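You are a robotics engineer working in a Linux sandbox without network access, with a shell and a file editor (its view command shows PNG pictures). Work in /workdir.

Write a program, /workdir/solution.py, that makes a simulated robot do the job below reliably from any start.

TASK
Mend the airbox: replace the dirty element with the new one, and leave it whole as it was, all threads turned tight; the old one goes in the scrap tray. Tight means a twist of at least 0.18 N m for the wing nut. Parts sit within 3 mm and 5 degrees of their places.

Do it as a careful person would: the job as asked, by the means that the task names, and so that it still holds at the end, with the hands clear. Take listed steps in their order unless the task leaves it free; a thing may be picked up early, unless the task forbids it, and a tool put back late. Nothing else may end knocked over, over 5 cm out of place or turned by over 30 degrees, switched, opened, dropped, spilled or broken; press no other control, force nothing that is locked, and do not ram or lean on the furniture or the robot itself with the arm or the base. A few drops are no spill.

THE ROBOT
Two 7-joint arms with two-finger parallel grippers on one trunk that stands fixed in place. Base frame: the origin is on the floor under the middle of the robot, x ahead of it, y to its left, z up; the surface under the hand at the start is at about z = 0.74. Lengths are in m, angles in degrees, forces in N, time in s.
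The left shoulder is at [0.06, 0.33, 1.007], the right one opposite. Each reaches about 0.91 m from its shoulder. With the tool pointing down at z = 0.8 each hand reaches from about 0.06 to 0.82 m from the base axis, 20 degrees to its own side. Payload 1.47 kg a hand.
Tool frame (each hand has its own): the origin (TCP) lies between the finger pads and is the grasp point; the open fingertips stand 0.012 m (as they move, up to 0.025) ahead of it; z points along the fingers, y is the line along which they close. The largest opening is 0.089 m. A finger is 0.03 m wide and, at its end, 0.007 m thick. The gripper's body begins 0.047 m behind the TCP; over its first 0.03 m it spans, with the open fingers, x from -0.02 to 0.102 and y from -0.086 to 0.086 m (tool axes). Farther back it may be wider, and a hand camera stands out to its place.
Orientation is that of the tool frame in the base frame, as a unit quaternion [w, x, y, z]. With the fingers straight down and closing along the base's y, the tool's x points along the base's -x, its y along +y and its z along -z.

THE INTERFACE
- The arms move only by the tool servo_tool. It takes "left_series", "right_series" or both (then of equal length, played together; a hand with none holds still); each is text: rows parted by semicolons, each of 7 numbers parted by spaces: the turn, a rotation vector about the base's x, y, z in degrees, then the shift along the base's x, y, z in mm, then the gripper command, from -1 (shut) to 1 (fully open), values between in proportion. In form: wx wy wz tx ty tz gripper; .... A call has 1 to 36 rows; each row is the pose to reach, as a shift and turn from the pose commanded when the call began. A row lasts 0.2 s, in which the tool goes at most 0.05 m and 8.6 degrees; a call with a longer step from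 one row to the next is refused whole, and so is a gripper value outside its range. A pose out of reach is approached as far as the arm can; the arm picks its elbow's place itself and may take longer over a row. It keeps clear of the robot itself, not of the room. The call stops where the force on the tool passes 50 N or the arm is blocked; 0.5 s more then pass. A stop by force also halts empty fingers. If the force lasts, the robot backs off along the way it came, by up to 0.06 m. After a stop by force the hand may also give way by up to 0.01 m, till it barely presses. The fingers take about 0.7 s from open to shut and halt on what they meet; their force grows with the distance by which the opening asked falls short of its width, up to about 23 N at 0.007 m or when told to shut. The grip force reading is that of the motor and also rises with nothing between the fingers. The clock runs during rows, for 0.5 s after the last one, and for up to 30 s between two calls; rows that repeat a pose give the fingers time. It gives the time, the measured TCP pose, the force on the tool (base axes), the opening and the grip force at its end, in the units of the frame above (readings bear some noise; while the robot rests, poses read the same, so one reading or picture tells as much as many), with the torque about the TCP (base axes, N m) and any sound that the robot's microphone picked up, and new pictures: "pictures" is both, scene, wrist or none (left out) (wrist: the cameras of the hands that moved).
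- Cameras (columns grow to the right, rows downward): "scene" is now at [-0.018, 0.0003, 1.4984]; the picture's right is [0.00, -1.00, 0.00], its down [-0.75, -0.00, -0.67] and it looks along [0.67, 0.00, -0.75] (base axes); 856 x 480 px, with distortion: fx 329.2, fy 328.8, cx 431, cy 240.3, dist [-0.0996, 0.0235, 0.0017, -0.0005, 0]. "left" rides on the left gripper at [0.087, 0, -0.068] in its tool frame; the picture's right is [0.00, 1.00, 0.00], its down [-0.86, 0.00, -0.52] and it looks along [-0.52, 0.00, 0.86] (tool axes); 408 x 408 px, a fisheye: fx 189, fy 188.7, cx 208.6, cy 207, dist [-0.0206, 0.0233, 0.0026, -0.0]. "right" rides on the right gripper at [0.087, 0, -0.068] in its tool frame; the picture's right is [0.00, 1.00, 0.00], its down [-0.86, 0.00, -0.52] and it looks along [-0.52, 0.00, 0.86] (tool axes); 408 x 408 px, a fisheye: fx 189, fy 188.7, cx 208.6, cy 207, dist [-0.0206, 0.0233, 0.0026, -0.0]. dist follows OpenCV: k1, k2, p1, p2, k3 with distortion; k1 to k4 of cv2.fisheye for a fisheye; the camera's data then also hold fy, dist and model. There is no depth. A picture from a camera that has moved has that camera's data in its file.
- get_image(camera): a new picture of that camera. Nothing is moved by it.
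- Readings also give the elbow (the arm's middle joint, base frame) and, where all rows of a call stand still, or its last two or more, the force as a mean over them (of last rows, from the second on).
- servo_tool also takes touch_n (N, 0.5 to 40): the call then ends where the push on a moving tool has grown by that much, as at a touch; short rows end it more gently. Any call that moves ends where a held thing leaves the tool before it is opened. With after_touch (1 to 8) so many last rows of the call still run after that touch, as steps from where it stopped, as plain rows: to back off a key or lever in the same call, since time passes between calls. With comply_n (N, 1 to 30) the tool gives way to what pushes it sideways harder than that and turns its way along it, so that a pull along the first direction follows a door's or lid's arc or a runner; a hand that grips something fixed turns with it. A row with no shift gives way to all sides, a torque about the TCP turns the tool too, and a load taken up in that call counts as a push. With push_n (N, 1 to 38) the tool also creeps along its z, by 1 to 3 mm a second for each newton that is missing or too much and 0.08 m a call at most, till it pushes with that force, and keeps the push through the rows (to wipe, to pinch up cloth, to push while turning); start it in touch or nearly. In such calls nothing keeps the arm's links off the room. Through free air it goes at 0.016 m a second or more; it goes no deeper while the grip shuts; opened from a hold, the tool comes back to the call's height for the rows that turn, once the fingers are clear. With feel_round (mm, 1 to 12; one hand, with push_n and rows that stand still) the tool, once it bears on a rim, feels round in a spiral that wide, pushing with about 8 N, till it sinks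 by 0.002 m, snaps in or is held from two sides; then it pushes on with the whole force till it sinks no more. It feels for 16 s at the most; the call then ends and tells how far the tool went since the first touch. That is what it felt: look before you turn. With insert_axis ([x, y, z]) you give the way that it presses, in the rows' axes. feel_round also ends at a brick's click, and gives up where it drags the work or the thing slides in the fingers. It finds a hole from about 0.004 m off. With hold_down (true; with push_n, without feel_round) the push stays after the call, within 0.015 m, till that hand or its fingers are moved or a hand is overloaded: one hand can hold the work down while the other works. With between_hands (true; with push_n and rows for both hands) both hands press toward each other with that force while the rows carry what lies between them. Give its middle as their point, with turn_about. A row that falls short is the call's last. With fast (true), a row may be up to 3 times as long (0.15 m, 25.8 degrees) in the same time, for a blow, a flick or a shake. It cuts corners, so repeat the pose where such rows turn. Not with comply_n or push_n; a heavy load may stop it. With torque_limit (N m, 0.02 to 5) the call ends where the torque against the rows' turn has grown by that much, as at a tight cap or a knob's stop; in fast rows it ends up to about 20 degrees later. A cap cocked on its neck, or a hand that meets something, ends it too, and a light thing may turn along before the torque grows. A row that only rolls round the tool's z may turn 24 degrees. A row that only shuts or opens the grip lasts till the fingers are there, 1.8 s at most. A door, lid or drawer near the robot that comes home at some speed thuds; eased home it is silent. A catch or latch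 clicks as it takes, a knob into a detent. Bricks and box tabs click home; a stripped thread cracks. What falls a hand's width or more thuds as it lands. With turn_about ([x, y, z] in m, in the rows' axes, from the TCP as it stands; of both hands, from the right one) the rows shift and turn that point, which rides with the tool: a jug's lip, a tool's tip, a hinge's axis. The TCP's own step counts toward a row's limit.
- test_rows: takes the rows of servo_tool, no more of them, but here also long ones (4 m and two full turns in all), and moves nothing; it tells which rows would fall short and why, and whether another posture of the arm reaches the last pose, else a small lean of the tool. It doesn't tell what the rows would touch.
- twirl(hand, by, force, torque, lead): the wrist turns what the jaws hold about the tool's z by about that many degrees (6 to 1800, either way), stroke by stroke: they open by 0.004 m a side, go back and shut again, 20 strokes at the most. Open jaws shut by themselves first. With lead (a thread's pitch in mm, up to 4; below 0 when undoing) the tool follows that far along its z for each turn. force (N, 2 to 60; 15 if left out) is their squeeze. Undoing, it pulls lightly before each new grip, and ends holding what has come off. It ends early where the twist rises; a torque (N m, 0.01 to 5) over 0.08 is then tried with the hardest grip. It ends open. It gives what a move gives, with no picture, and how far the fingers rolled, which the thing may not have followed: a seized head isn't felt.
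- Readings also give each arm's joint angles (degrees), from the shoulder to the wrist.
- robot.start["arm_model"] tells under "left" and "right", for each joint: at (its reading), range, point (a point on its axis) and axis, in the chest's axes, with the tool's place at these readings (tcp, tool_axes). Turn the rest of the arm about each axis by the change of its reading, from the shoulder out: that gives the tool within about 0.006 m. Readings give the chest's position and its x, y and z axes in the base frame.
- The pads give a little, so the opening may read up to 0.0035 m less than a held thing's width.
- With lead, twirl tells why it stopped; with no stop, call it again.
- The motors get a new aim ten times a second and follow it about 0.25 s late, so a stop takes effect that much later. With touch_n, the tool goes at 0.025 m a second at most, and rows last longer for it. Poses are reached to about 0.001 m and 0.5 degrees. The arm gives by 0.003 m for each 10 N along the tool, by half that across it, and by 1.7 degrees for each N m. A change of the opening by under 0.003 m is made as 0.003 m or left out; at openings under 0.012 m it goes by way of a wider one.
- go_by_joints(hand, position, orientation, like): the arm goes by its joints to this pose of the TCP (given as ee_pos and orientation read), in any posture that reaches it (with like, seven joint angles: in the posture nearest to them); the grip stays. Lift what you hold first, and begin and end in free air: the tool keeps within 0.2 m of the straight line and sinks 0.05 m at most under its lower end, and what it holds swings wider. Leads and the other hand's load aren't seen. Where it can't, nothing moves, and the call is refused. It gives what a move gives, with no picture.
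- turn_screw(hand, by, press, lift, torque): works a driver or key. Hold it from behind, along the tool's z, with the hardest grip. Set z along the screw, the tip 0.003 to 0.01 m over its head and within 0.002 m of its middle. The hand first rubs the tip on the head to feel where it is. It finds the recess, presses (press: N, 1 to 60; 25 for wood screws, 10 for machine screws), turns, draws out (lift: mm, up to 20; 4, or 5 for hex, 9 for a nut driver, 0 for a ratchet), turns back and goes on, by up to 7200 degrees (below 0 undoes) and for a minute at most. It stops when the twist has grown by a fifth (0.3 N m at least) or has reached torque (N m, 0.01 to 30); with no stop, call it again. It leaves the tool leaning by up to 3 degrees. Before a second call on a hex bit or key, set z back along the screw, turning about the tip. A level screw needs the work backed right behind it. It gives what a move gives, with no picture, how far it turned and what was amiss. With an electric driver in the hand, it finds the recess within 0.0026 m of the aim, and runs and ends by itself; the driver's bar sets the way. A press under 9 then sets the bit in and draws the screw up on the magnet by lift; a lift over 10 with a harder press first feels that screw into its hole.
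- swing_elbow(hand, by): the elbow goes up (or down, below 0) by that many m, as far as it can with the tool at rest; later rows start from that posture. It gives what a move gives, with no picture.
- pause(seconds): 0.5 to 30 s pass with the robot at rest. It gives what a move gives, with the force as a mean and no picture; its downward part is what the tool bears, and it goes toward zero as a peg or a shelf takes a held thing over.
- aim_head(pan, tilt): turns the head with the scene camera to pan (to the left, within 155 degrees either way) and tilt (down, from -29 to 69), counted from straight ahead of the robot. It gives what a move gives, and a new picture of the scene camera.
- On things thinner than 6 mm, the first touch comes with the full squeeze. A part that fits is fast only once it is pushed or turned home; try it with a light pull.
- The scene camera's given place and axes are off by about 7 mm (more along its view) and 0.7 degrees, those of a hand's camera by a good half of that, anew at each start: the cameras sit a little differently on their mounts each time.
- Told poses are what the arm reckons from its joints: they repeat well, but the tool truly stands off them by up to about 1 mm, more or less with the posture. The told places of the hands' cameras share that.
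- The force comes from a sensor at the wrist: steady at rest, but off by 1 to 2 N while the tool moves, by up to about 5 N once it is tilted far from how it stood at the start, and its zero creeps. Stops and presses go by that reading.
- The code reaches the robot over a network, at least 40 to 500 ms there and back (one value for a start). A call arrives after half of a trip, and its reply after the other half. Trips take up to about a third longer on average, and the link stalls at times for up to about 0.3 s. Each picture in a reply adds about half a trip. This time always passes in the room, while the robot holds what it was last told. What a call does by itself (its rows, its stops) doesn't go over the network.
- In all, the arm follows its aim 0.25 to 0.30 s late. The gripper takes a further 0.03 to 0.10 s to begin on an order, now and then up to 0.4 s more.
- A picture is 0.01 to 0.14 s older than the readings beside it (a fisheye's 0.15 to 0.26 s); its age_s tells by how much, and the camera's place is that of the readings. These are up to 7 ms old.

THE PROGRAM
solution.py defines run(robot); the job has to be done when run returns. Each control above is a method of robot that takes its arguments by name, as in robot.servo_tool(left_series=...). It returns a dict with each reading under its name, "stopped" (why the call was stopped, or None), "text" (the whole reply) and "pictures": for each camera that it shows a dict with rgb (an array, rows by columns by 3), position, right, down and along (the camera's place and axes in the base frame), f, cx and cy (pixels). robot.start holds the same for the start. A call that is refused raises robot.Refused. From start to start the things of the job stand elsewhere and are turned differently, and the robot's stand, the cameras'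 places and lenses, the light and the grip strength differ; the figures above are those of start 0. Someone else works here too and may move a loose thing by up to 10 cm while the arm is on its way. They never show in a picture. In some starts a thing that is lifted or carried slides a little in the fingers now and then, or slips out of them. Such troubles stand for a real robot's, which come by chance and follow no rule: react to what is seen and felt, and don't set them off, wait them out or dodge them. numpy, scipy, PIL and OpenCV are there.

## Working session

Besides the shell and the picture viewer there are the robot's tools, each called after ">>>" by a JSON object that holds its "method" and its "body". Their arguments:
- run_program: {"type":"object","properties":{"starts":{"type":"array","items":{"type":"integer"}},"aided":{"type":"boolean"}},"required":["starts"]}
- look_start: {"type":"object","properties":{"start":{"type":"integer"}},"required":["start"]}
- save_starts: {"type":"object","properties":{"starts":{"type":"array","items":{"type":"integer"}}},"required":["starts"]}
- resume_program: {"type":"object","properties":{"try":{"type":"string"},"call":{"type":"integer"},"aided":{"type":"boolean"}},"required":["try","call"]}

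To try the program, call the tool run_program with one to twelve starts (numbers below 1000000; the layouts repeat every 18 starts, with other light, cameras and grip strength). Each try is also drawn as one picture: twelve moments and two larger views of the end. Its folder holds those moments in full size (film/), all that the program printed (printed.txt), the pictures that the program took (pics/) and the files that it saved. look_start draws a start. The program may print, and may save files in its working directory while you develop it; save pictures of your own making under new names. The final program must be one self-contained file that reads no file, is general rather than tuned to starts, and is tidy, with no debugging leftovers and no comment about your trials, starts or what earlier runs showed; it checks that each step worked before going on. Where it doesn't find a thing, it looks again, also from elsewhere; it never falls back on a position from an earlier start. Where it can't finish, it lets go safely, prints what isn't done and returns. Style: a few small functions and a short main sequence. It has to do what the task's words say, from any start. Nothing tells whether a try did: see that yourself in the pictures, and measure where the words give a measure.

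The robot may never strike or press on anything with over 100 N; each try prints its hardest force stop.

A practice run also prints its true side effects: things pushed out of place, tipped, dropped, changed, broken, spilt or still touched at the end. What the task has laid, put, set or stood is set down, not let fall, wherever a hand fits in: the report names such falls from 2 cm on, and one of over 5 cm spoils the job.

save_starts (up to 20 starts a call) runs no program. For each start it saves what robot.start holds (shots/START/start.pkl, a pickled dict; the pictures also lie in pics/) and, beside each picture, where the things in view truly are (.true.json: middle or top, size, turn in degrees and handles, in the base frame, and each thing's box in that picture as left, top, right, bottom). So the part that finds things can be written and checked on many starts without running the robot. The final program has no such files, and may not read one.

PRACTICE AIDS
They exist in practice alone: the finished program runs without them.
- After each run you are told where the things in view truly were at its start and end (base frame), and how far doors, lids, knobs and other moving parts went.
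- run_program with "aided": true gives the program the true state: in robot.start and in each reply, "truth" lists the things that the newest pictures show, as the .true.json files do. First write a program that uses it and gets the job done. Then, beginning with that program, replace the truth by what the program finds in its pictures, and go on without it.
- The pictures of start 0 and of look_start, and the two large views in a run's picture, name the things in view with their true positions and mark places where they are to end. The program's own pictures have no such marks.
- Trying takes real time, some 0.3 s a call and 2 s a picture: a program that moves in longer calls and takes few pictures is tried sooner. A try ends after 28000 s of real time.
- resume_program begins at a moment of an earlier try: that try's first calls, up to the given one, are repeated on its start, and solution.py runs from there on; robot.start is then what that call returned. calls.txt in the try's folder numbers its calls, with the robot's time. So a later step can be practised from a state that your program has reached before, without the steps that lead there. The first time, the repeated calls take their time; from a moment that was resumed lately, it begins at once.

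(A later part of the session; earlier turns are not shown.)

```bash
cd /workdir; ls; ls runs; cat dev/aided1.py
```

```text
dev
pics
runs
shots
solution.py
start0
002_start4
003_start4
004_start4
005_start4
006_start4
007_start4
008_start4
009_start4
010_start0
010_start1
011_start0
011_start1
011_start2
011_start3
011_start5
011_start6
011_start7
011_start8
import numpy as np, pickle
from scipy.spatial.transform import Rotation
DOWN = Rotation.from_quat([0,1,0,0])
def heading(a): return np.array([np.cos(np.radians(a)),np.sin(np.radians(a))])
class Lost(Exception): pass
class Arm:
    def __init__(s,robot,name,state):
        s.robot,s.name,s.state=robot,name,state; s.side=1 if name=='left' else -1; s.grip=1.0
        s.shoulder=np.array([.06,.33*s.side]); s.held=None
    def read(s,k): return np.array(s.state[s.name+'_'+k])
    @property
    def pos(s): return s.read('ee_pos')
    @property
    def rot(s): return Rotation.from_quat(np.roll(s.read('orientation'),-1))
    @property
    def yaw(s):
        x=s.rot.apply([-1,0,0]); guess=s.side*(s.read('joint angles')[6]+150)
        return guess+(np.degrees(np.arctan2(x[1],x[0]))-guess+180)%360-180
    def play(s,rows,**kw):
        txt=';'.join(' '.join('%.3f'%v for v in (*r,s.grip)) for r in rows)
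        r=s.robot.servo_tool(**{s.name+'_series':txt},**kw); s.state.update(r)
        msg=''
        if s.held:
            t=truth(r,s.held)
            if t: msg=' HELD %s rel %s tilt %s yaw %s'%(s.held,np.round(s.rot.inv().apply(np.array(t['centre'])-s.pos)*1000),t['tilt'],round((t['yaw']-s.yaw)%360))
        LOG.append((dict((k,v) for k,v in r.items() if k!='text')))
        print('%.0f %s'%(r['clock'],s.name[0]),s.pos,'yaw %.0f'%s.yaw,'op',s.read('opening'),'F',s.read('ft_force'),'Tz',s.read('torque')[2],'elb',s.read('elbow')[2],'J7',s.read('joint angles')[6],msg,(r['stopped'] or '')[:90],r.get('sound',''))
        if s.held and s.read('opening')<0.01 : raise Lost(s.held)
        return r['stopped']
    def go(s,xy=None,z=None,yaw=None,width=None,step=.035,**kw):
        p=s.pos; d=np.r_[p[:2] if xy is None else xy,p[2] if z is None else z]-p
        if width is not None: s.grip=width/.0445-1
        turn=0 if yaw is None else yaw-s.yaw
        level=Rotation.from_euler('z',s.yaw,degrees=True)*DOWN*s.rot.inv()
        n=int(np.ceil(max(np.linalg.norm(d)/step,abs(turn)/7.5,1)))
        if n>35:
            s.go(p[:2]+d[:2]/2,p[2]+d[2]/2,s.yaw+turn/2,step=step); return s.go(p[:2]+d[:2],p[2]+d[2],yaw,step=step)
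        rows=[np.r_[(Rotation.from_euler('z',turn*f,degrees=True)*level).as_rotvec(degrees=True),d*f*1000] for f in np.arange(1,n+1)/n]
        return s.play(rows+rows[-1:],**kw)
    def roll(s,by,rise=0,rate=22.5,**kw):
        n=int(np.ceil(abs(by)/rate))
        return s.play([[0,0,by*f,0,0,rise*f] for f in np.arange(1,n+1)/n],**kw)
    def jaws(s,w):
        s.grip=w/.0445-1; s.play([np.zeros(6)])
    def touch(s,z,f=3): return s.go(z=z,step=.003,touch_n=f)
    def look(s,tag):
        r=s.robot.get_image(camera=s.name); p=dict(r['pictures'][s.name]); p.update(truth=r.get('truth'),tcp=s.pos,quat=s.rot.as_quat(),opening=s.read('opening'),tag=tag,arm=s.name)
        PICS.append(p); return r
    def rest(s):
        s.go(z=max(s.pos[2],.96)); s.go([.33,.47*s.side],1.03,s.side*40,width=.089)
LOG=[];PICS=[]
def truth(r,name):
    for t in r.get('truth') or []:
        if t['name']==name and 'centre' in t: return t
def fit(arm,a,period=180,low=50): return arm.side*(low+(arm.side*a-low)%period)
def where(arm,name,tag):
    t=truth(arm.look(tag),name); print('SEE',tag,t and (t['centre'],t['yaw'],t['tilt'])); return t
def take(arm,name,p,dz,off,width,look):
    for k in range(4):
        yaw=arm.side*55
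        if name=='wing nut' and k: yaw=fit(arm,t['yaw']+90)
        arm.go(p[:2]+off,.93,yaw,width=width); arm.go(z=p[2]+dz+look)
        t=where(arm,name,'pre '+name); q=np.array(t['centre'])
        if np.linalg.norm(q-p)<.004 and (k or name!='wing nut'): break
        p=q; arm.go(z=.93)
    arm.go(q[:2]+off); arm.go(z=q[2]+dz,step=.01,touch_n=6); t=where(arm,name,'at '+name)
    arm.jaws(0); arm.held=name
def put(arm,xy,z,width,feel=False,clear=.93):
    arm.go(z=clear,step=.02); arm.look('held '+arm.held); arm.go(xy); arm.look('held '+arm.held); arm.go(z=z+.012,step=.02); arm.look('held '+arm.held)
    arm.touch(z-.035 if feel else z-.006)
    if feel: arm.play([np.zeros(6)]*3,push_n=5,feel_round=4)
    if width: n=arm.held; arm.held=None; arm.jaws(width); arm.go(z=.93); where(arm,n,'after '+n)
def both(arm,name,p,dz,off,width,look,then,held=False):
    for k in range(4):
        try:
            if not held: take(arm,name,p,dz,off,width,look)
            return then()
        except Lost:
            held=False; arm.held=None; arm.state.update(arm.robot.pause(seconds=1.5)); arm.go(z=max(arm.pos[2],.95),width=width); t=where(arm,name,'LOST '+name)
            if not t or t['tilt']>20: raise
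            p=np.array(t['centre'])
def job(robot):
    st=dict(robot.start); L,R=Arm(robot,'left',st),Arm(robot,'right',st)
    c=np.array(truth(st,'airbox lid')['centre'][:2]); e=np.array(truth(st,'new element')['centre'])
    L.rest(); R.rest(); r=robot.get_image(camera='scene'); PICS.append(dict(r['pictures']['scene'],truth=r['truth'],tag='scene')); print('LEAF',truth(r,'leaflet'))
    A,B=(L,R) if c[1]>-.02 else (R,L)
    for a in (B,A):
        d=c-a.shoulder; s=c-d/np.linalg.norm(d)*max(0,np.linalg.norm(d)-.64); y=np.degrees(np.arctan2(d[1],d[0]))
        for t,z in ((90,.97),(90,.905),(180,.905),(180,.97),(270,.93)):
            a.go(s,z,y+a.side*t); a.look('cal')
        if a is B: a.rest()
    A.go(c,.905,A.side*150,width=.06); A.go(z=.87); A.touch(.85); A.go(z=.905)
    f=A.side*90 if A is L else -270
    A.go(c,yaw=f,width=.05); A.go(z=.888); A.jaws(0); A.roll(60,rate=8); A.jaws(.05)
    low=60 if A is L else -300
    low=60 if A is L else -240+0
    if A is R: A.roll(0.01)
    t=where(A,'wing nut','nut on lid'); y=t['yaw']+90
    y0=fit(A,y) if A is L else fit(A,y)-180
    if A is R and y0<-300: y0+=0
    A.go(c,yaw=y0); A.go(z=.879); 
    for k in range(16):
        F=A.read('ft_force')[2]; A.jaws(0); A.roll(180,.5); A.play([[0,0,0,0,0,3]]*2); pull=F-A.read('ft_force')[2]; print('PULL',k,pull)
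        if pull<2.5: break
        A.play([[0,0,0,0,0,-3]]); A.jaws(.05); A.roll(-180)
    A.held='wing nut'; zn=A.pos[2]
    np_=c+[-.16,-.09*A.side]; lp=c+[-.2,.04*A.side]
    if np.linalg.norm(lp-e[:2])<.2: lp=c+[-.2,-.04]; np_=c+[-.16,-.19]
    else: np_=lp+[.03,-.15*A.side]
    both(A,'wing nut',None,.018,0,.056,.04,lambda:(A.go(z=.91,step=.01), A.look('held wing nut'), A.go(yaw=A.side*60), put(A,np_,.768,.056,clear=.91)),held=True)
    both(A,'airbox lid',np.r_[c,.839],.023,0,.06,.06,lambda:put(A,lp,.775,.06))
    if A is L: L.rest()
    off=-.059*heading(35)
    both(R,'dirty element',np.r_[c,.808],.027,off,.042,.09,lambda:(R.go(z=.93,step=.02),put(R,np.array(where(R,'scrap tray','tray')['centre'][:2])+off,.795,.042))); R.rest()
    off=.059*heading(145)
    both(L,'new element',e,.027,off,.046,.09,lambda:put(L,c+off,.843,.04,feel=True))
    if A is R: L.rest()
    both(A,'airbox lid',np.r_[lp,.752],.023,0,.06,.06,lambda:put(A,c,.888,.06,feel=True))
    both(A,'wing nut',np.r_[np_,.75],.018,0,.056,.04,lambda:(A.go(z=.91,step=.02), A.go(c,yaw=240 if A is L else -60), put(A,c,.893,0,feel=True,clear=.91))); A.held=None
    for k in range(18):
        A.jaws(0) if k else None
        if A.roll(-180,-.5,torque_limit=.08): break
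        if k==0: F=A.read('ft_force')[2]; A.play([[0,0,0,0,0,3]]*2); print('PULL',F-A.read('ft_force')[2]); A.play([[0,0,0,0,0,-3]])
        A.jaws(.05); A.roll(180)
    A.jaws(.05); y=A.yaw; A.go(c,.905); t=where(A,'wing nut','nut on lid'); print('hand yaw',y)
    A.go(c,yaw=fit(A,t['yaw'],low=90 if A is L else 50)); A.go(z=.888); A.jaws(0)
    for k in range(25):
        A.roll(-3)
        if A.read('torque')[2]>.42: break
    A.jaws(.05); A.go(z=.95); A.look('end'); A.rest()
def run(robot):
    try: job(robot)
    except Lost as e:
        print('LOST',e); robot.pause(seconds=2)
        for cam in ('left','right','scene'):
            r=robot.get_image(camera=cam); print(truth(r,str(e))); PICS.append(dict(r['pictures'][cam],truth=r['truth'],tag='lost'))
    finally: pickle.dump((PICS,LOG),open('data.pkl','wb'))
```

```bash
cd /workdir; cat dev/vis.py; cat dev/geo.py; cat dev/mont.py; nproc; free -g
```

```text
import numpy as np, cv2
from scipy.ndimage import map_coordinates, gaussian_filter1d
from scipy.optimize import least_squares
from scipy.spatial.transform import Rotation
UP=np.array([0,0,1.])
class View:
    def __init__(self, pic, fix=np.zeros(6)):
        self.pic=pic; self.rgb=pic['rgb'].astype(np.float32)
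        told=np.array([pic['right'],pic['down'],pic['along']],float)
        self.origin=np.array(pic['position'])+fix[:3]@told
        self.axes=Rotation.from_rotvec(fix[3:]).as_matrix()@told
    def project(self, points):
        q=(np.asarray(points,float)-self.origin)@self.axes.T
        k=self.pic['dist']; r=np.hypot(q[...,0],q[...,1])+1e-12; t=np.arctan2(r,q[...,2])
        if self.pic['model']=='fisheye':
            xy=q[...,:2]*(t*np.polyval([*k[::-1],1],t*t)/r)[...,None]
        else:
            t=np.tan(np.minimum(t,1.2)); a,b=q[...,0]*t/r,q[...,1]*t/r
            s=np.polyval([k[4],k[1],k[0],1],t*t)
            xy=np.stack([a*s+2*k[2]*a*b+k[3]*(t*t+2*a*a),b*s+k[2]*(t*t+2*b*b)+2*k[3]*a*b],-1)
        return xy*[self.pic['f'],self.pic['fy']]+[self.pic['cx'],self.pic['cy']]
def sample(image,px):
    return map_coordinates(image,[px[...,1],px[...,0]],order=1,cval=0)
def circle(pose,r,dz,a):
    R=Rotation.from_rotvec([pose[3],pose[4],0]).as_matrix()
    rad=np.c_[np.cos(a),np.sin(a),0*a]@R.T
    return pose[:3]+dz*R[:,2]+r*rad, rad
def edges(view,img,pose,r,dz,side,reach,n=120,thr=6):
    a=np.arange(n)*2*np.pi/n
    P,rad=circle(pose,r,dz,a)
    px=view.project(P); t=view.project(circle(pose,r,dz,a+.01)[0])-px
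    nrm=t[:,::-1]*[1,-1]/np.linalg.norm(t,axis=1,keepdims=True)
    nrm*=side*np.sign(((view.project(P+.001*rad)-px)*nrm).sum(1))[:,None]
    s=np.arange(-reach,reach+.1,.25)
    g=-gaussian_filter1d(sample(img,px[:,None]+s[None,:,None]*nrm[:,None]),3,axis=1,order=1,mode='nearest')*4
    k=g.argmax(1); ok=(g.max(1)>thr)&(k>0)&(k<len(s)-1)&(side*((view.origin-P)*rad).sum(1)<0)
    return a[ok],(px+s[k,None]*nrm)[ok],nrm[ok]
import numpy as np, cv2, pickle
def project(pic, P):
    P=np.asarray(P,float)
    q=(P-pic['position'])@np.array([pic['right'],pic['down'],pic['along']]).T
    k=pic['dist']
    if pic['model']=='fisheye':
        r=np.hypot(q[...,0],q[...,1])+1e-12; t=np.arctan2(r,q[...,2])
        s=t*(1+k[0]*t**2+k[1]*t**4+k[2]*t**6+k[3]*t**8)/r
        x,y=q[...,0]*s,q[...,1]*s
    else:
        a,b=q[...,0]/q[...,2],q[...,1]/q[...,2]; r2=a*a+b*b
        s=1+k[0]*r2+k[1]*r2**2+k[4]*r2**3
        x=a*s+2*k[2]*a*b+k[3]*(r2+2*a*a); y=b*s+k[2]*(r2+2*b*b)+2*k[3]*a*b
    return np.stack([pic['cx']+pic['f']*x,pic['cy']+pic['fy']*y],-1)
def plane(pic,o,u,v,half,res,grid=0.01):
    t=np.arange(-half,half+res/2,res)
    P=np.array(o)+t[None,:,None]*np.array(u)+t[:,None,None]*np.array(v)
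    m=project(pic,P).astype(np.float32)
    im=cv2.remap(pic['rgb'],m[...,0],m[...,1],cv2.INTER_CUBIC)[:,:,::-1].copy()
    if grid:
        n=int(half/grid)
        for i in range(-n,n+1):
            for j in range(-n,n+1):
                cv2.circle(im,(int(round((half+i*grid)/res)),int(round((half+j*grid)/res))),2 if i or j else 4,(0,255,0),-1)
    return im
def L(f): return pickle.load(open(f,'rb'))
import sys,pickle,cv2,numpy as np
def load(f):
    if f.endswith('.pkl'): return pickle.load(open(f,'rb'))['rgb'][:,:,::-1].copy()
    return cv2.imread(f)
def mont(files,out,cols=3,scale=1.5,crop=None):
    ims=[]
    for f in files:
        im=load(f) if isinstance(f,str) else f
        if crop: im=im[crop[1]:crop[3],crop[0]:crop[2]]
        im=cv2.resize(im,None,fx=scale,fy=scale,interpolation=cv2.INTER_CUBIC)
        if isinstance(f,str): cv2.putText(im,f.split('/')[-1],(5,15),0,0.5,(0,255,255),1)
        ims.append(im)
    H=max(i.shape[0] for i in ims);W=max(i.shape[1] for i in ims)
    ims=[np.pad(i,((0,H-i.shape[0]),(0,W-i.shape[1]),(0,0))) for i in ims]
    while len(ims)%cols: ims.append(np.zeros_like(ims[0]))
    cv2.imwrite(out,np.vstack([np.hstack(ims[i:i+cols]) for i in range(0,len(ims),cols)]))
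if __name__=='__main__':
    crop=None; a=sys.argv
    if ',' in a[3]: crop=list(map(int,a[3].split(','))); fs=a[4:]
    else: fs=a[3:]
    mont(fs,'dev/m.png',int(a[1]),float(a[2]),crop)
2
               total        used        free      shared  buff/cache   available
Mem:               3           0           3           0           0           3
Swap:              0           0           0
```

```bash
cd /workdir; for s in 1 6; do echo == $s; grep -nE 'SEE|LOST|force|left the|LEAF' runs/011_start$s/printed.txt | cut -c1-260 | head -60; done
```

```text
== 1
5:LEAF None
20:57 r [ 0.6247 -0.1     0.856 ] yaw -150 op 0.0601 F [0.2 0.1 0.6] Tz 0.01 elb 1.162 J7 -35.2  stopped in row 7 (right hand): the force on the tool changed by as much as was asked; the  
28:SEE nut on lid ([0.625, -0.1, 0.862], -30.0, 0)
42:92 r [ 0.6243 -0.1002  0.9124] yaw -120 op 0.0 F [-0.3  0.  -0.3] Tz 0.01 elb 1.1869 J7 -62.1  HELD wing nut rel [ 1.  0. 49.] tilt 0 yaw 90 stopped in row 4 (right hand): the held thing left the tool; the commanded pose is now the 
44:SEE LOST wing nut ([0.625, -0.1, 0.863], -30.0, 0)
47:SEE pre wing nut ([0.625, -0.1, 0.863], -30.0, 0)
51:SEE pre wing nut ([0.625, -0.1, 0.863], -30.0, 0)
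54:SEE at wing nut ([0.625, -0.1, 0.863], -30.0, 0)
56:114 r [ 0.6245 -0.1006  0.8945] yaw -120 op 0.0 F [-0.4  0.6  0.6] Tz -0.02 elb 1.1841 J7 -62.4  HELD wing nut rel [ 1.  0. 31.] tilt 0 yaw 90 stopped in row 4 (right hand): the force on the tool passed its limit at 50 N (the reading 
58:SEE LOST wing nut ([0.625, -0.1, 0.863], -30.0, 0)
61:SEE pre wing nut ([0.625, -0.1, 0.863], -30.0, 0)
65:SEE pre wing nut ([0.625, -0.1, 0.863], -30.0, 0)
68:SEE at wing nut ([0.625, -0.1, 0.863], -30.0, 0)
70:136 r [ 0.6261 -0.1005  0.9111] yaw -120 op 0.0 F [ 0.1  0.2 -0.1] Tz 0.0 elb 1.188 J7 -61.8  HELD wing nut rel [-0. -2. 48.] tilt 0 yaw 90 stopped in row 4 (right hand): the held thing left the tool; the commanded pose is now the 
72:SEE LOST wing nut ([0.625, -0.1, 0.863], -30.0, 0)
75:SEE pre wing nut ([0.625, -0.1, 0.863], -30.0, 0)
79:SEE pre wing nut ([0.625, -0.1, 0.863], -30.0, 0)
82:SEE at wing nut ([0.625, -0.1, 0.863], -30.0, 0)
84:158 r [ 0.6224 -0.1026  0.8934] yaw -120 op 0.0 F [-0.6  0.7 -0.6] Tz 0.0 elb 1.183 J7 -62.1  HELD wing nut rel [ 4.  1. 30.] tilt 0 yaw 90 stopped in row 4 (right hand): the force on the tool passed its limit at 50 N (the reading 
86:SEE LOST wing nut ([0.625, -0.1, 0.863], -30.0, 0)
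89:SEE pre airbox lid ([0.625, -0.1, 0.839], -90.0, 0)
92:SEE at airbox lid ([0.625, -0.1, 0.839], -90.0, 0)
94:175 r [ 0.6251 -0.101   0.919 ] yaw -55 op 0.0 F [-0.2  0.1 -0.2] Tz 0.0 elb 1.21 J7 -121.3  HELD airbox lid rel [ 2. -0. 80.] tilt 0 yaw 324 stopped in row 4 (right hand): the held thing left the tool; the commanded pose is now the 
96:SEE LOST airbox lid ([0.624, -0.1, 0.839], -91.0, 0)
99:SEE pre airbox lid ([0.624, -0.1, 0.839], -91.0, 0)
102:SEE at airbox lid ([0.624, -0.1, 0.839], -91.0, 0)
104:190 r [ 0.6237 -0.1008  0.9216] yaw -55 op 0.0 F [0.  0.2 0. ] Tz -0.01 elb 1.2119 J7 -121.0  HELD airbox lid rel [ 0.  0. 83.] tilt 0 yaw 324 stopped in row 4 (right hand): the held thing left the tool; the commanded pose is now the 
106:SEE LOST airbox lid ([0.624, -0.1, 0.839], -91.0, 0)
109:SEE pre airbox lid ([0.624, -0.1, 0.839], -91.0, 0)
112:SEE at airbox lid ([0.624, -0.1, 0.839], -91.0, 0)
114:206 r [ 0.6237 -0.0996  0.9179] yaw -55 op 0.0 F [-0.2  0.1  0.1] Tz 0.0 elb 1.2121 J7 -120.8  HELD airbox lid rel [-1.  1. 79.] tilt 0 yaw 324 stopped in row 4 (right hand): the held thing left the tool; the commanded pose is now the 
116:SEE LOST airbox lid ([0.625, -0.1, 0.839], -91.0, 0)
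119:SEE pre airbox lid ([0.625, -0.1, 0.839], -91.0, 0)
122:SEE at airbox lid ([0.625, -0.1, 0.839], -91.0, 0)
124:221 r [ 0.6256 -0.1002  0.9218] yaw -55 op 0.0 F [ 0.   0.1 -0.2] Tz 0.0 elb 1.2108 J7 -120.7  HELD airbox lid rel [ 1. -1. 83.] tilt 0 yaw 324 stopped in row 4 (right hand): the held thing left the tool; the commanded pose is now the 
126:SEE LOST airbox lid ([0.624, -0.1, 0.839], -91.0, 0)
129:SEE pre dirty element ([0.625, -0.1, 0.808], -90.0, 0)
131:234 r [ 0.5778 -0.1335  0.8586] yaw -55 op 0.042 F [-0.7 -0.4  1.7] Tz 0.0 elb 1.234 J7 -124.1  stopped in row 8 (right hand): the force on the tool changed by as much as was asked; the  
132:SEE at dirty element ([0.625, -0.1, 0.808], -90.0, 0)
134:237 r [ 0.5768 -0.1333  0.8977] yaw -55 op 0.0 F [-0.2  0.6  0. ] Tz -0.01 elb 1.2471 J7 -121.8  HELD dirty element rel [-0. 59. 90.] tilt 0 yaw 325 stopped in row 3 (right hand): the held thing left the tool; the commanded pose is now the 
136:SEE LOST dirty element ([0.625, -0.1, 0.808], -90.0, 0)
139:SEE pre dirty element ([0.625, -0.1, 0.808], -90.0, 0)
141:249 r [ 0.5766 -0.1343  0.8586] yaw -55 op 0.0416 F [-0.7 -0.4  1.9] Tz -0.02 elb 1.236 J7 -123.7  stopped in row 9 (right hand): the force on the tool changed by as much as was asked; the  
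142:SEE at dirty element ([0.625, -0.1, 0.808], -90.0, 0)
144:252 r [ 0.5763 -0.1344  0.8941] yaw -55 op 0.0 F [-0.3  0.  -0.5] Tz -0.01 elb 1.2471 J7 -121.5  HELD dirty element rel [-0. 60. 86.] tilt 0 yaw 325 stopped in row 3 (right hand): the held thing left the tool; the commanded pose is now the 
146:SEE LOST dirty element ([0.626, -0.1, 0.808], -90.0, 0)
149:SEE pre dirty element ([0.626, -0.1, 0.808], -90.0, 0)
151:265 r [ 0.5785 -0.1334  0.8587] yaw -55 op 0.0416 F [-0.1 -0.6  0.6] Tz -0.01 elb 1.238 J7 -123.1  stopped in row 8 (right hand): the force on the tool changed by as much as was asked; the  
152:SEE at dirty element ([0.626, -0.1, 0.808], -90.0, 0)
154:268 r [ 0.5776 -0.1334  0.8938] yaw -55 op 0.0 F [ 0.   0.1 -0.5] Tz 0.0 elb 1.2479 J7 -121.1  HELD dirty element rel [ 0. 58. 86.] tilt 0 yaw 325 stopped in row 3 (right hand): the held thing left the tool; the commanded pose is now the 
156:SEE LOST dirty element ([0.625, -0.1, 0.808], -90.0, 0)
159:SEE pre dirty element ([0.625, -0.1, 0.808], -90.0, 0)
161:280 r [ 0.5769 -0.135   0.859 ] yaw -55 op 0.0416 F [-0.8 -1.   1.6] Tz -0.01 elb 1.2392 J7 -122.5  stopped in row 9 (right hand): the force on the tool changed by as much as was asked; the  
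162:SEE at dirty element ([0.625, -0.1, 0.808], -90.0, 0)
164:283 r [ 0.5765 -0.1339  0.894 ] yaw -55 op 0.0 F [ 0.2  0.2 -0.1] Tz -0.01 elb 1.2491 J7 -120.6  HELD dirty element rel [-1. 60. 86.] tilt 0 yaw 325 stopped in row 3 (right hand): the held thing left the tool; the commanded pose is now the 
166:SEE LOST dirty element ([0.626, -0.1, 0.808], -90.0, 0)
171:SEE pre new element ([0.628, 0.079, 0.764], -70.0, 0)
173:303 l [0.5804 0.1121 0.8113] yaw 55 op 0.0463 F [0.6 0.1 1. ] Tz 0.0 elb 1.2121 J7 -124.9  stopped in row 9 (left hand): the force on the tool changed by as much as was asked; the c 
174:SEE at new element ([0.556, 0.07, 0.764], -70.0, 0)
178:SEE LOST new element ([0.57, 0.058, 0.764], -73.0, 0)
== 6
5:LEAF None
20:55 l [0.6753 0.0995 0.8561] yaw 150 op 0.0601 F [-0.3 -0.8  0.5] Tz 0.01 elb 1.142 J7 -31.3  stopped in row 7 (left hand): the force on the tool changed by as much as was asked; the c 
27:SEE nut on lid ([0.675, 0.1, 0.862], -30.0, 0)
34:77 l [0.6751 0.1007 0.9127] yaw 240 op 0.0 F [ 0.3 -0.1 -0.4] Tz 0.01 elb 1.139 J7 58.0  HELD wing nut rel [-1.  1. 51.] tilt 0 yaw 270 stopped in row 5 (left hand): the held thing left the tool; the commanded pose is now the  
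36:SEE LOST wing nut ([0.675, 0.1, 0.862], 150.0, 0)
39:SEE pre wing nut ([0.675, 0.1, 0.862], 150.0, 0)
43:SEE pre wing nut ([0.675, 0.1, 0.862], 150.0, 0)
46:SEE at wing nut ([0.675, 0.1, 0.862], 150.0, 0)
48:99 l [0.6747 0.099  0.8917] yaw 60 op 0.038 F [ 3.1 -0.3  0.4] Tz 0.01 elb 1.1689 J7 -114.8  HELD wing nut rel [-1.  0. 30.] tilt 0 yaw 90 stopped in row 4 (left hand): the force on the tool passed its limit at 50 N (the readings 
50:102 l [0.6744 0.0988 0.9113] yaw 60 op 0.0 F [ 0.3 -0.1  0.3] Tz 0.0 elb 1.175 J7 -114.5  HELD wing nut rel [-2.  0. 49.] tilt 0 yaw 90 stopped in row 2 (left hand): the held thing left the tool; the commanded pose is now the  
52:SEE LOST wing nut ([0.675, 0.1, 0.862], 150.0, 0)
55:SEE pre wing nut ([0.675, 0.1, 0.862], 150.0, 0)
59:SEE pre wing nut ([0.675, 0.1, 0.862], 150.0, 0)
62:SEE at wing nut ([0.675, 0.1, 0.862], 150.0, 0)
64:121 l [0.6752 0.0999 0.9104] yaw 60 op 0.0 F [ 0.4 -0.3 -0.3] Tz 0.0 elb 1.1758 J7 -114.0  HELD wing nut rel [ 0.  0. 48.] tilt 0 yaw 90 stopped in row 5 (left hand): the held thing left the tool; the commanded pose is now the  
66:SEE LOST wing nut ([0.675, 0.1, 0.862], 150.0, 0)
69:SEE pre wing nut ([0.675, 0.1, 0.862], 150.0, 0)
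73:SEE pre wing nut ([0.675, 0.1, 0.862], 150.0, 0)
76:SEE at wing nut ([0.675, 0.1, 0.862], 150.0, 0)
78:139 l [0.6751 0.0998 0.9091] yaw 60 op 0.0 F [-0.2 -0.4 -0.1] Tz 0.0 elb 1.1752 J7 -113.7  HELD wing nut rel [-0.  0. 47.] tilt 0 yaw 90 stopped in row 4 (left hand): the held thing left the tool; the commanded pose is now the  
80:SEE LOST wing nut ([0.675, 0.1, 0.862], 150.0, 0)
83:SEE pre airbox lid ([0.675, 0.1, 0.839], -90.0, 0)
86:SEE at airbox lid ([0.675, 0.1, 0.839], -90.0, 0)
88:154 l [0.6742 0.0983 0.8833] yaw 55 op 0.038 F [ 2.6 -0.4  1.8] Tz -0.01 elb 1.1732 J7 -118.4  HELD airbox lid rel [-2.  0. 44.] tilt 0 yaw 216 stopped in row 4 (left hand): the force on the tool passed its limit at 50 N (the readings 
89:155 l [0.596  0.1142 0.8809] yaw 55 op 0.0 F [-0.2 -0.2 -0.7] Tz 0.01 elb 1.234 J7 -118.4  HELD airbox lid rel [-34. -73.  41.] tilt 0 yaw 216 stopped in row 3 (left hand): the held thing left the tool; the commanded pose is now the  
91:SEE LOST airbox lid ([0.675, 0.1, 0.839], -89.0, 0)
94:SEE pre airbox lid ([0.675, 0.1, 0.839], -89.0, 0)
97:SEE at airbox lid ([0.675, 0.1, 0.839], -89.0, 0)
99:170 l [0.6754 0.1005 0.922 ] yaw 55 op 0.0 F [ 0.   0.3 -0.4] Tz 0.01 elb 1.181 J7 -117.7  HELD airbox lid rel [ 2.  1. 83.] tilt 0 yaw 216 stopped in row 4 (left hand): the held thing left the tool; the commanded pose is now the  
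101:SEE LOST airbox lid ([0.674, 0.099, 0.839], -89.0, 0)
104:SEE pre airbox lid ([0.674, 0.099, 0.839], -89.0, 0)
107:SEE at airbox lid ([0.674, 0.099, 0.839], -89.0, 0)
109:185 l [0.6742 0.0994 0.9188] yaw 55 op 0.0 F [ 0.3  0.1 -0.2] Tz 0.0 elb 1.1818 J7 -116.8  HELD airbox lid rel [-0.  0. 80.] tilt 0 yaw 216 stopped in row 4 (left hand): the held thing left the tool; the commanded pose is now the  
111:SEE LOST airbox lid ([0.674, 0.1, 0.839], -89.0, 0)
114:SEE pre airbox lid ([0.674, 0.1, 0.839], -89.0, 0)
117:SEE at airbox lid ([0.674, 0.1, 0.839], -89.0, 0)
119:200 l [0.6733 0.1007 0.9148] yaw 55 op 0.0 F [ 0.1  0.2 -0.3] Tz 0.0 elb 1.1821 J7 -116.6  HELD airbox lid rel [ 0. -1. 76.] tilt 0 yaw 216 stopped in row 4 (left hand): the held thing left the tool; the commanded pose is now the  
121:SEE LOST airbox lid ([0.674, 0.1, 0.839], -89.0, 0)
126:SEE pre dirty element ([0.675, 0.1, 0.808], -90.0, 0)
128:221 r [0.6282 0.0667 0.8585] yaw -55 op 0.0424 F [-0.4 -0.1  1.1] Tz -0.01 elb 1.141 J7 -95.3  stopped in row 8 (right hand): the force on the tool changed by as much as was asked; the  
129:SEE at dirty element ([0.675, 0.1, 0.808], -90.0, 0)
131:224 r [0.6267 0.0661 0.8939] yaw -55 op 0.0 F [0.1 0.1 0.5] Tz 0.0 elb 1.143 J7 -94.6  HELD dirty element rel [ 0. 59. 86.] tilt 0 yaw 325 stopped in row 3 (right hand): the held thing left the tool; the commanded pose is now the 
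133:SEE LOST dirty element ([0.675, 0.1, 0.808], -90.0, 0)
136:SEE pre dirty element ([0.675, 0.1, 0.808], -90.0, 0)
138:236 r [0.6273 0.0671 0.8588] yaw -55 op 0.0416 F [-0.8 -0.3  1.4] Tz 0.01 elb 1.137 J7 -94.1  stopped in row 9 (right hand): the force on the tool changed by as much as was asked; the  
139:SEE at dirty element ([0.675, 0.1, 0.808], -90.0, 0)
141:238 r [0.6261 0.0664 0.8943] yaw -55 op 0.0 F [-0.1  0.   0.3] Tz -0.01 elb 1.141 J7 -93.8  HELD dirty element rel [-0. 60. 86.] tilt 0 yaw 325 stopped in row 3 (right hand): the held thing left the tool; the commanded pose is now the 
143:SEE LOST dirty element ([0.675, 0.1, 0.808], -90.0, 0)
146:SEE pre dirty element ([0.675, 0.1, 0.808], -90.0, 0)
148:250 r [0.627  0.067  0.8589] yaw -55 op 0.042 F [-0.4 -0.3  1.6] Tz 0.0 elb 1.138 J7 -92.9  stopped in row 9 (right hand): the force on the tool changed by as much as was asked; the  
149:SEE at dirty element ([0.675, 0.1, 0.808], -90.0, 0)
151:253 r [0.6264 0.066  0.8971] yaw -55 op 0.0 F [ 0.  -0.2  0.2] Tz 0.0 elb 1.142 J7 -92.6  HELD dirty element rel [ 1. 60. 89.] tilt 0 yaw 325 stopped in row 3 (right hand): the held thing left the tool; the commanded pose is now the 
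153:SEE LOST dirty element ([0.675, 0.1, 0.808], -90.0, 0)
156:SEE pre dirty element ([0.675, 0.1, 0.808], -90.0, 0)
158:265 r [0.6272 0.0668 0.8588] yaw -55 op 0.042 F [ 0.1 -0.4  1.3] Tz -0.01 elb 1.139 J7 -92.8  stopped in row 9 (right hand): the force on the tool changed by as much as was asked; the  
159:SEE at dirty element ([0.675, 0.1, 0.808], -90.0, 0)
161:268 r [0.6274 0.0668 0.8946] yaw -55 op 0.0 F [0.1 0.3 0.6] Tz -0.01 elb 1.1429 J7 -92.5  HELD dirty element rel [-0. 58. 87.] tilt 0 yaw 325 stopped in row 3 (right hand): the held thing left the tool; the commanded pose is now the 
163:SEE LOST dirty element ([0.675, 0.1, 0.808], -90.0, 0)
168:SEE pre new element ([0.564, 0.325, 0.764], 38.0, 0)
171:SEE at new element ([0.564, 0.325, 0.764], 38.0, 0)
```

```bash
cd /workdir; for s in 0 1 2 3 5 6 7 8; do echo == $s $(grep PULL runs/011_start$s/printed.txt | awk '{printf "%.1f ", $NF}'); done; sed -n 22,42p runs/011_start1/printed.txt | cut -c1-170;  sed -n 28,34p runs/011_start6/printed.txt | cut -c1-170; for s in 0 2 3 5 7 8; do echo == $s; grep -E 'LOST|left the|at 50' runs/011_start$s/printed.txt | cut -c1-200; done
```

```text
== 0 3.9 4.3 5.6 3.2 4.6 6.8 5.0 5.6 6.2 5.2 5.6 0.0 4.0
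== 1 5.2 1.5 -0.1
== 2 3.1 5.1 5.1 4.6 3.2 3.3 4.6 5.1 4.5 4.7 4.7 0.9 5.3
== 3 7.4 7.4 5.5 7.4 4.5 3.8 7.4 7.7 7.5 4.3 7.5 0.0 4.9
== 5 7.0 5.5 5.6 5.5 5.9 7.2 4.9 5.5 5.4 5.5 5.9 0.3 5.8
== 6 1.3 0.2
== 7 5.5 4.6 5.0 4.6 4.3 4.5 4.8 4.7 4.5 3.3 4.6 0.3 6.8
== 8 4.3 4.0 4.2 4.3 5.8 4.0 4.4 4.1 4.5 4.2 4.8 0.3 4.4
63 r [ 0.625  -0.0993  0.905 ] yaw -270 op 0.05 F [-0.1  0.3 -0.3] Tz 0.0 elb 1.1401 J7 81.2   
64 r [ 0.6251 -0.0994  0.888 ] yaw -270 op 0.05 F [-0.2  0.1  0.2] Tz 0.0 elb 1.1348 J7 80.6   
65 r [ 0.625  -0.0995  0.8881] yaw -270 op 0.0041 F [-1.1  0.   0.5] Tz -0.06 elb 1.1348 J7 80.7   
68 r [ 0.6248 -0.0995  0.8882] yaw -210 op 0.0041 F [-3.5  0.1  1.1] Tz -0.03 elb 1.153 J7 23.0   
69 r [ 0.6256 -0.0995  0.8883] yaw -210 op 0.0496 F [-0.2  0.3 -0.1] Tz 0.0 elb 1.153 J7 23.2   
70 r [ 0.6256 -0.0994  0.8884] yaw -210 op 0.0496 F [-0.4  0.4  0. ] Tz -0.01 elb 1.153 J7 23.2   
SEE nut on lid ([0.625, -0.1, 0.862], -30.0, 0)
74 r [ 0.6246 -0.0999  0.8879] yaw -300 op 0.0496 F [0.1 0.4 0.1] Tz 0.0 elb 1.1251 J7 109.6   
76 r [ 0.6246 -0.1001  0.879 ] yaw -300 op 0.0496 F [-0.3  0.6  0.1] Tz 0.0 elb 1.122 J7 109.3   
77 r [ 0.6247 -0.1004  0.8789] yaw -300 op 0.0377 F [ 0.3 -0.1  0. ] Tz 0.01 elb 1.122 J7 109.4   
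80 r [ 0.625  -0.0994  0.8794] yaw -120 op 0.0377 F [ 2.3  2.3 -0.2] Tz -0.02 elb 1.1769 J7 -63.3   
81 r [ 0.625  -0.0994  0.8795] yaw -120 op 0.0377 F [ 3.6  2.9 -5.1] Tz 0.03 elb 1.1779 J7 -63.2   
PULL 0 5.199999999999999
82 r [ 0.625  -0.0994  0.8794] yaw -120 op 0.0377 F [ 1.5  2.5 -0.2] Tz 0.03 elb 1.1779 J7 -63.2   
83 r [ 0.6249 -0.1003  0.8794] yaw -120 op 0.0496 F [ 0.2  0.3 -0.2] Tz 0.0 elb 1.1779 J7 -63.3   
85 r [ 0.6254 -0.0997  0.8803] yaw -300 op 0.0496 F [ 0.2  0.  -0.1] Tz 0.0 elb 1.1192 J7 109.4   
86 r [ 0.6249 -0.1001  0.8803] yaw -300 op 0.0377 F [-0.4  0.1  1.7] Tz -0.01 elb 1.1198 J7 109.4   
89 r [ 0.6252 -0.0996  0.8808] yaw -119 op 0.0377 F [0.  0.8 3.7] Tz -0.03 elb 1.1769 J7 -63.7   
90 r [ 0.6252 -0.0996  0.8808] yaw -119 op 0.0377 F [ 3.4  1.7 -1.6] Tz 0.01 elb 1.1769 J7 -63.7   
PULL 1 1.5
92 r [ 0.6243 -0.1002  0.9124] yaw -120 op 0.0 F [-0.3  0.  -0.3] Tz 0.01 elb 1.1869 J7 -62.1  HELD wing nut rel [ 1.  0. 49.] tilt 0 yaw 90 stopped in row 4 (right hand)
69 l [0.6754 0.1003 0.8883] yaw 60 op 0.0497 F [ 0.1 -0.3  0.2] Tz 0.02 elb 1.1702 J7 -115.3   
70 l [0.6753 0.1009 0.8789] yaw 60 op 0.0497 F [-0.3 -0.2  0.1] Tz 0.01 elb 1.1681 J7 -115.4   
71 l [0.6754 0.1005 0.8796] yaw 60 op 0.0376 F [ 0.5 -0.4  2. ] Tz 0.02 elb 1.1661 J7 -115.3   
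74 l [0.6747 0.0987 0.8799] yaw 240 op 0.038 F [-1.1 -3.6  1.8] Tz -0.02 elb 1.1289 J7 56.4   
75 l [0.6747 0.0987 0.8799] yaw 240 op 0.038 F [ 0.  -3.2 -1.2] Tz -0.01 elb 1.1289 J7 56.5   
PULL 0 1.3
77 l [0.6751 0.1007 0.9127] yaw 240 op 0.0 F [ 0.3 -0.1 -0.4] Tz 0.01 elb 1.139 J7 58.0  HELD wing nut rel [-1.  1. 51.] tilt 0 yaw 270 stopped in row 5 (left hand): the 
== 0
== 2
== 3
193 l [0.3756 0.1399 0.7951] yaw 55 op 0.0275 F [-0.1 -0.2  0. ] Tz 0.0 elb 1.3 J7 -94.7  HELD airbox lid rel [-0. -2. 43.] tilt 0 yaw 216 stopped in row 8 (left hand): the held thing left the tool; t
SEE LOST airbox lid ([0.377, 0.139, 0.752], -89.0, 0)
== 5
== 7
== 8
SEE LOST airbox lid ([0.493, 0.215, 0.752], -89.0, 0)
```

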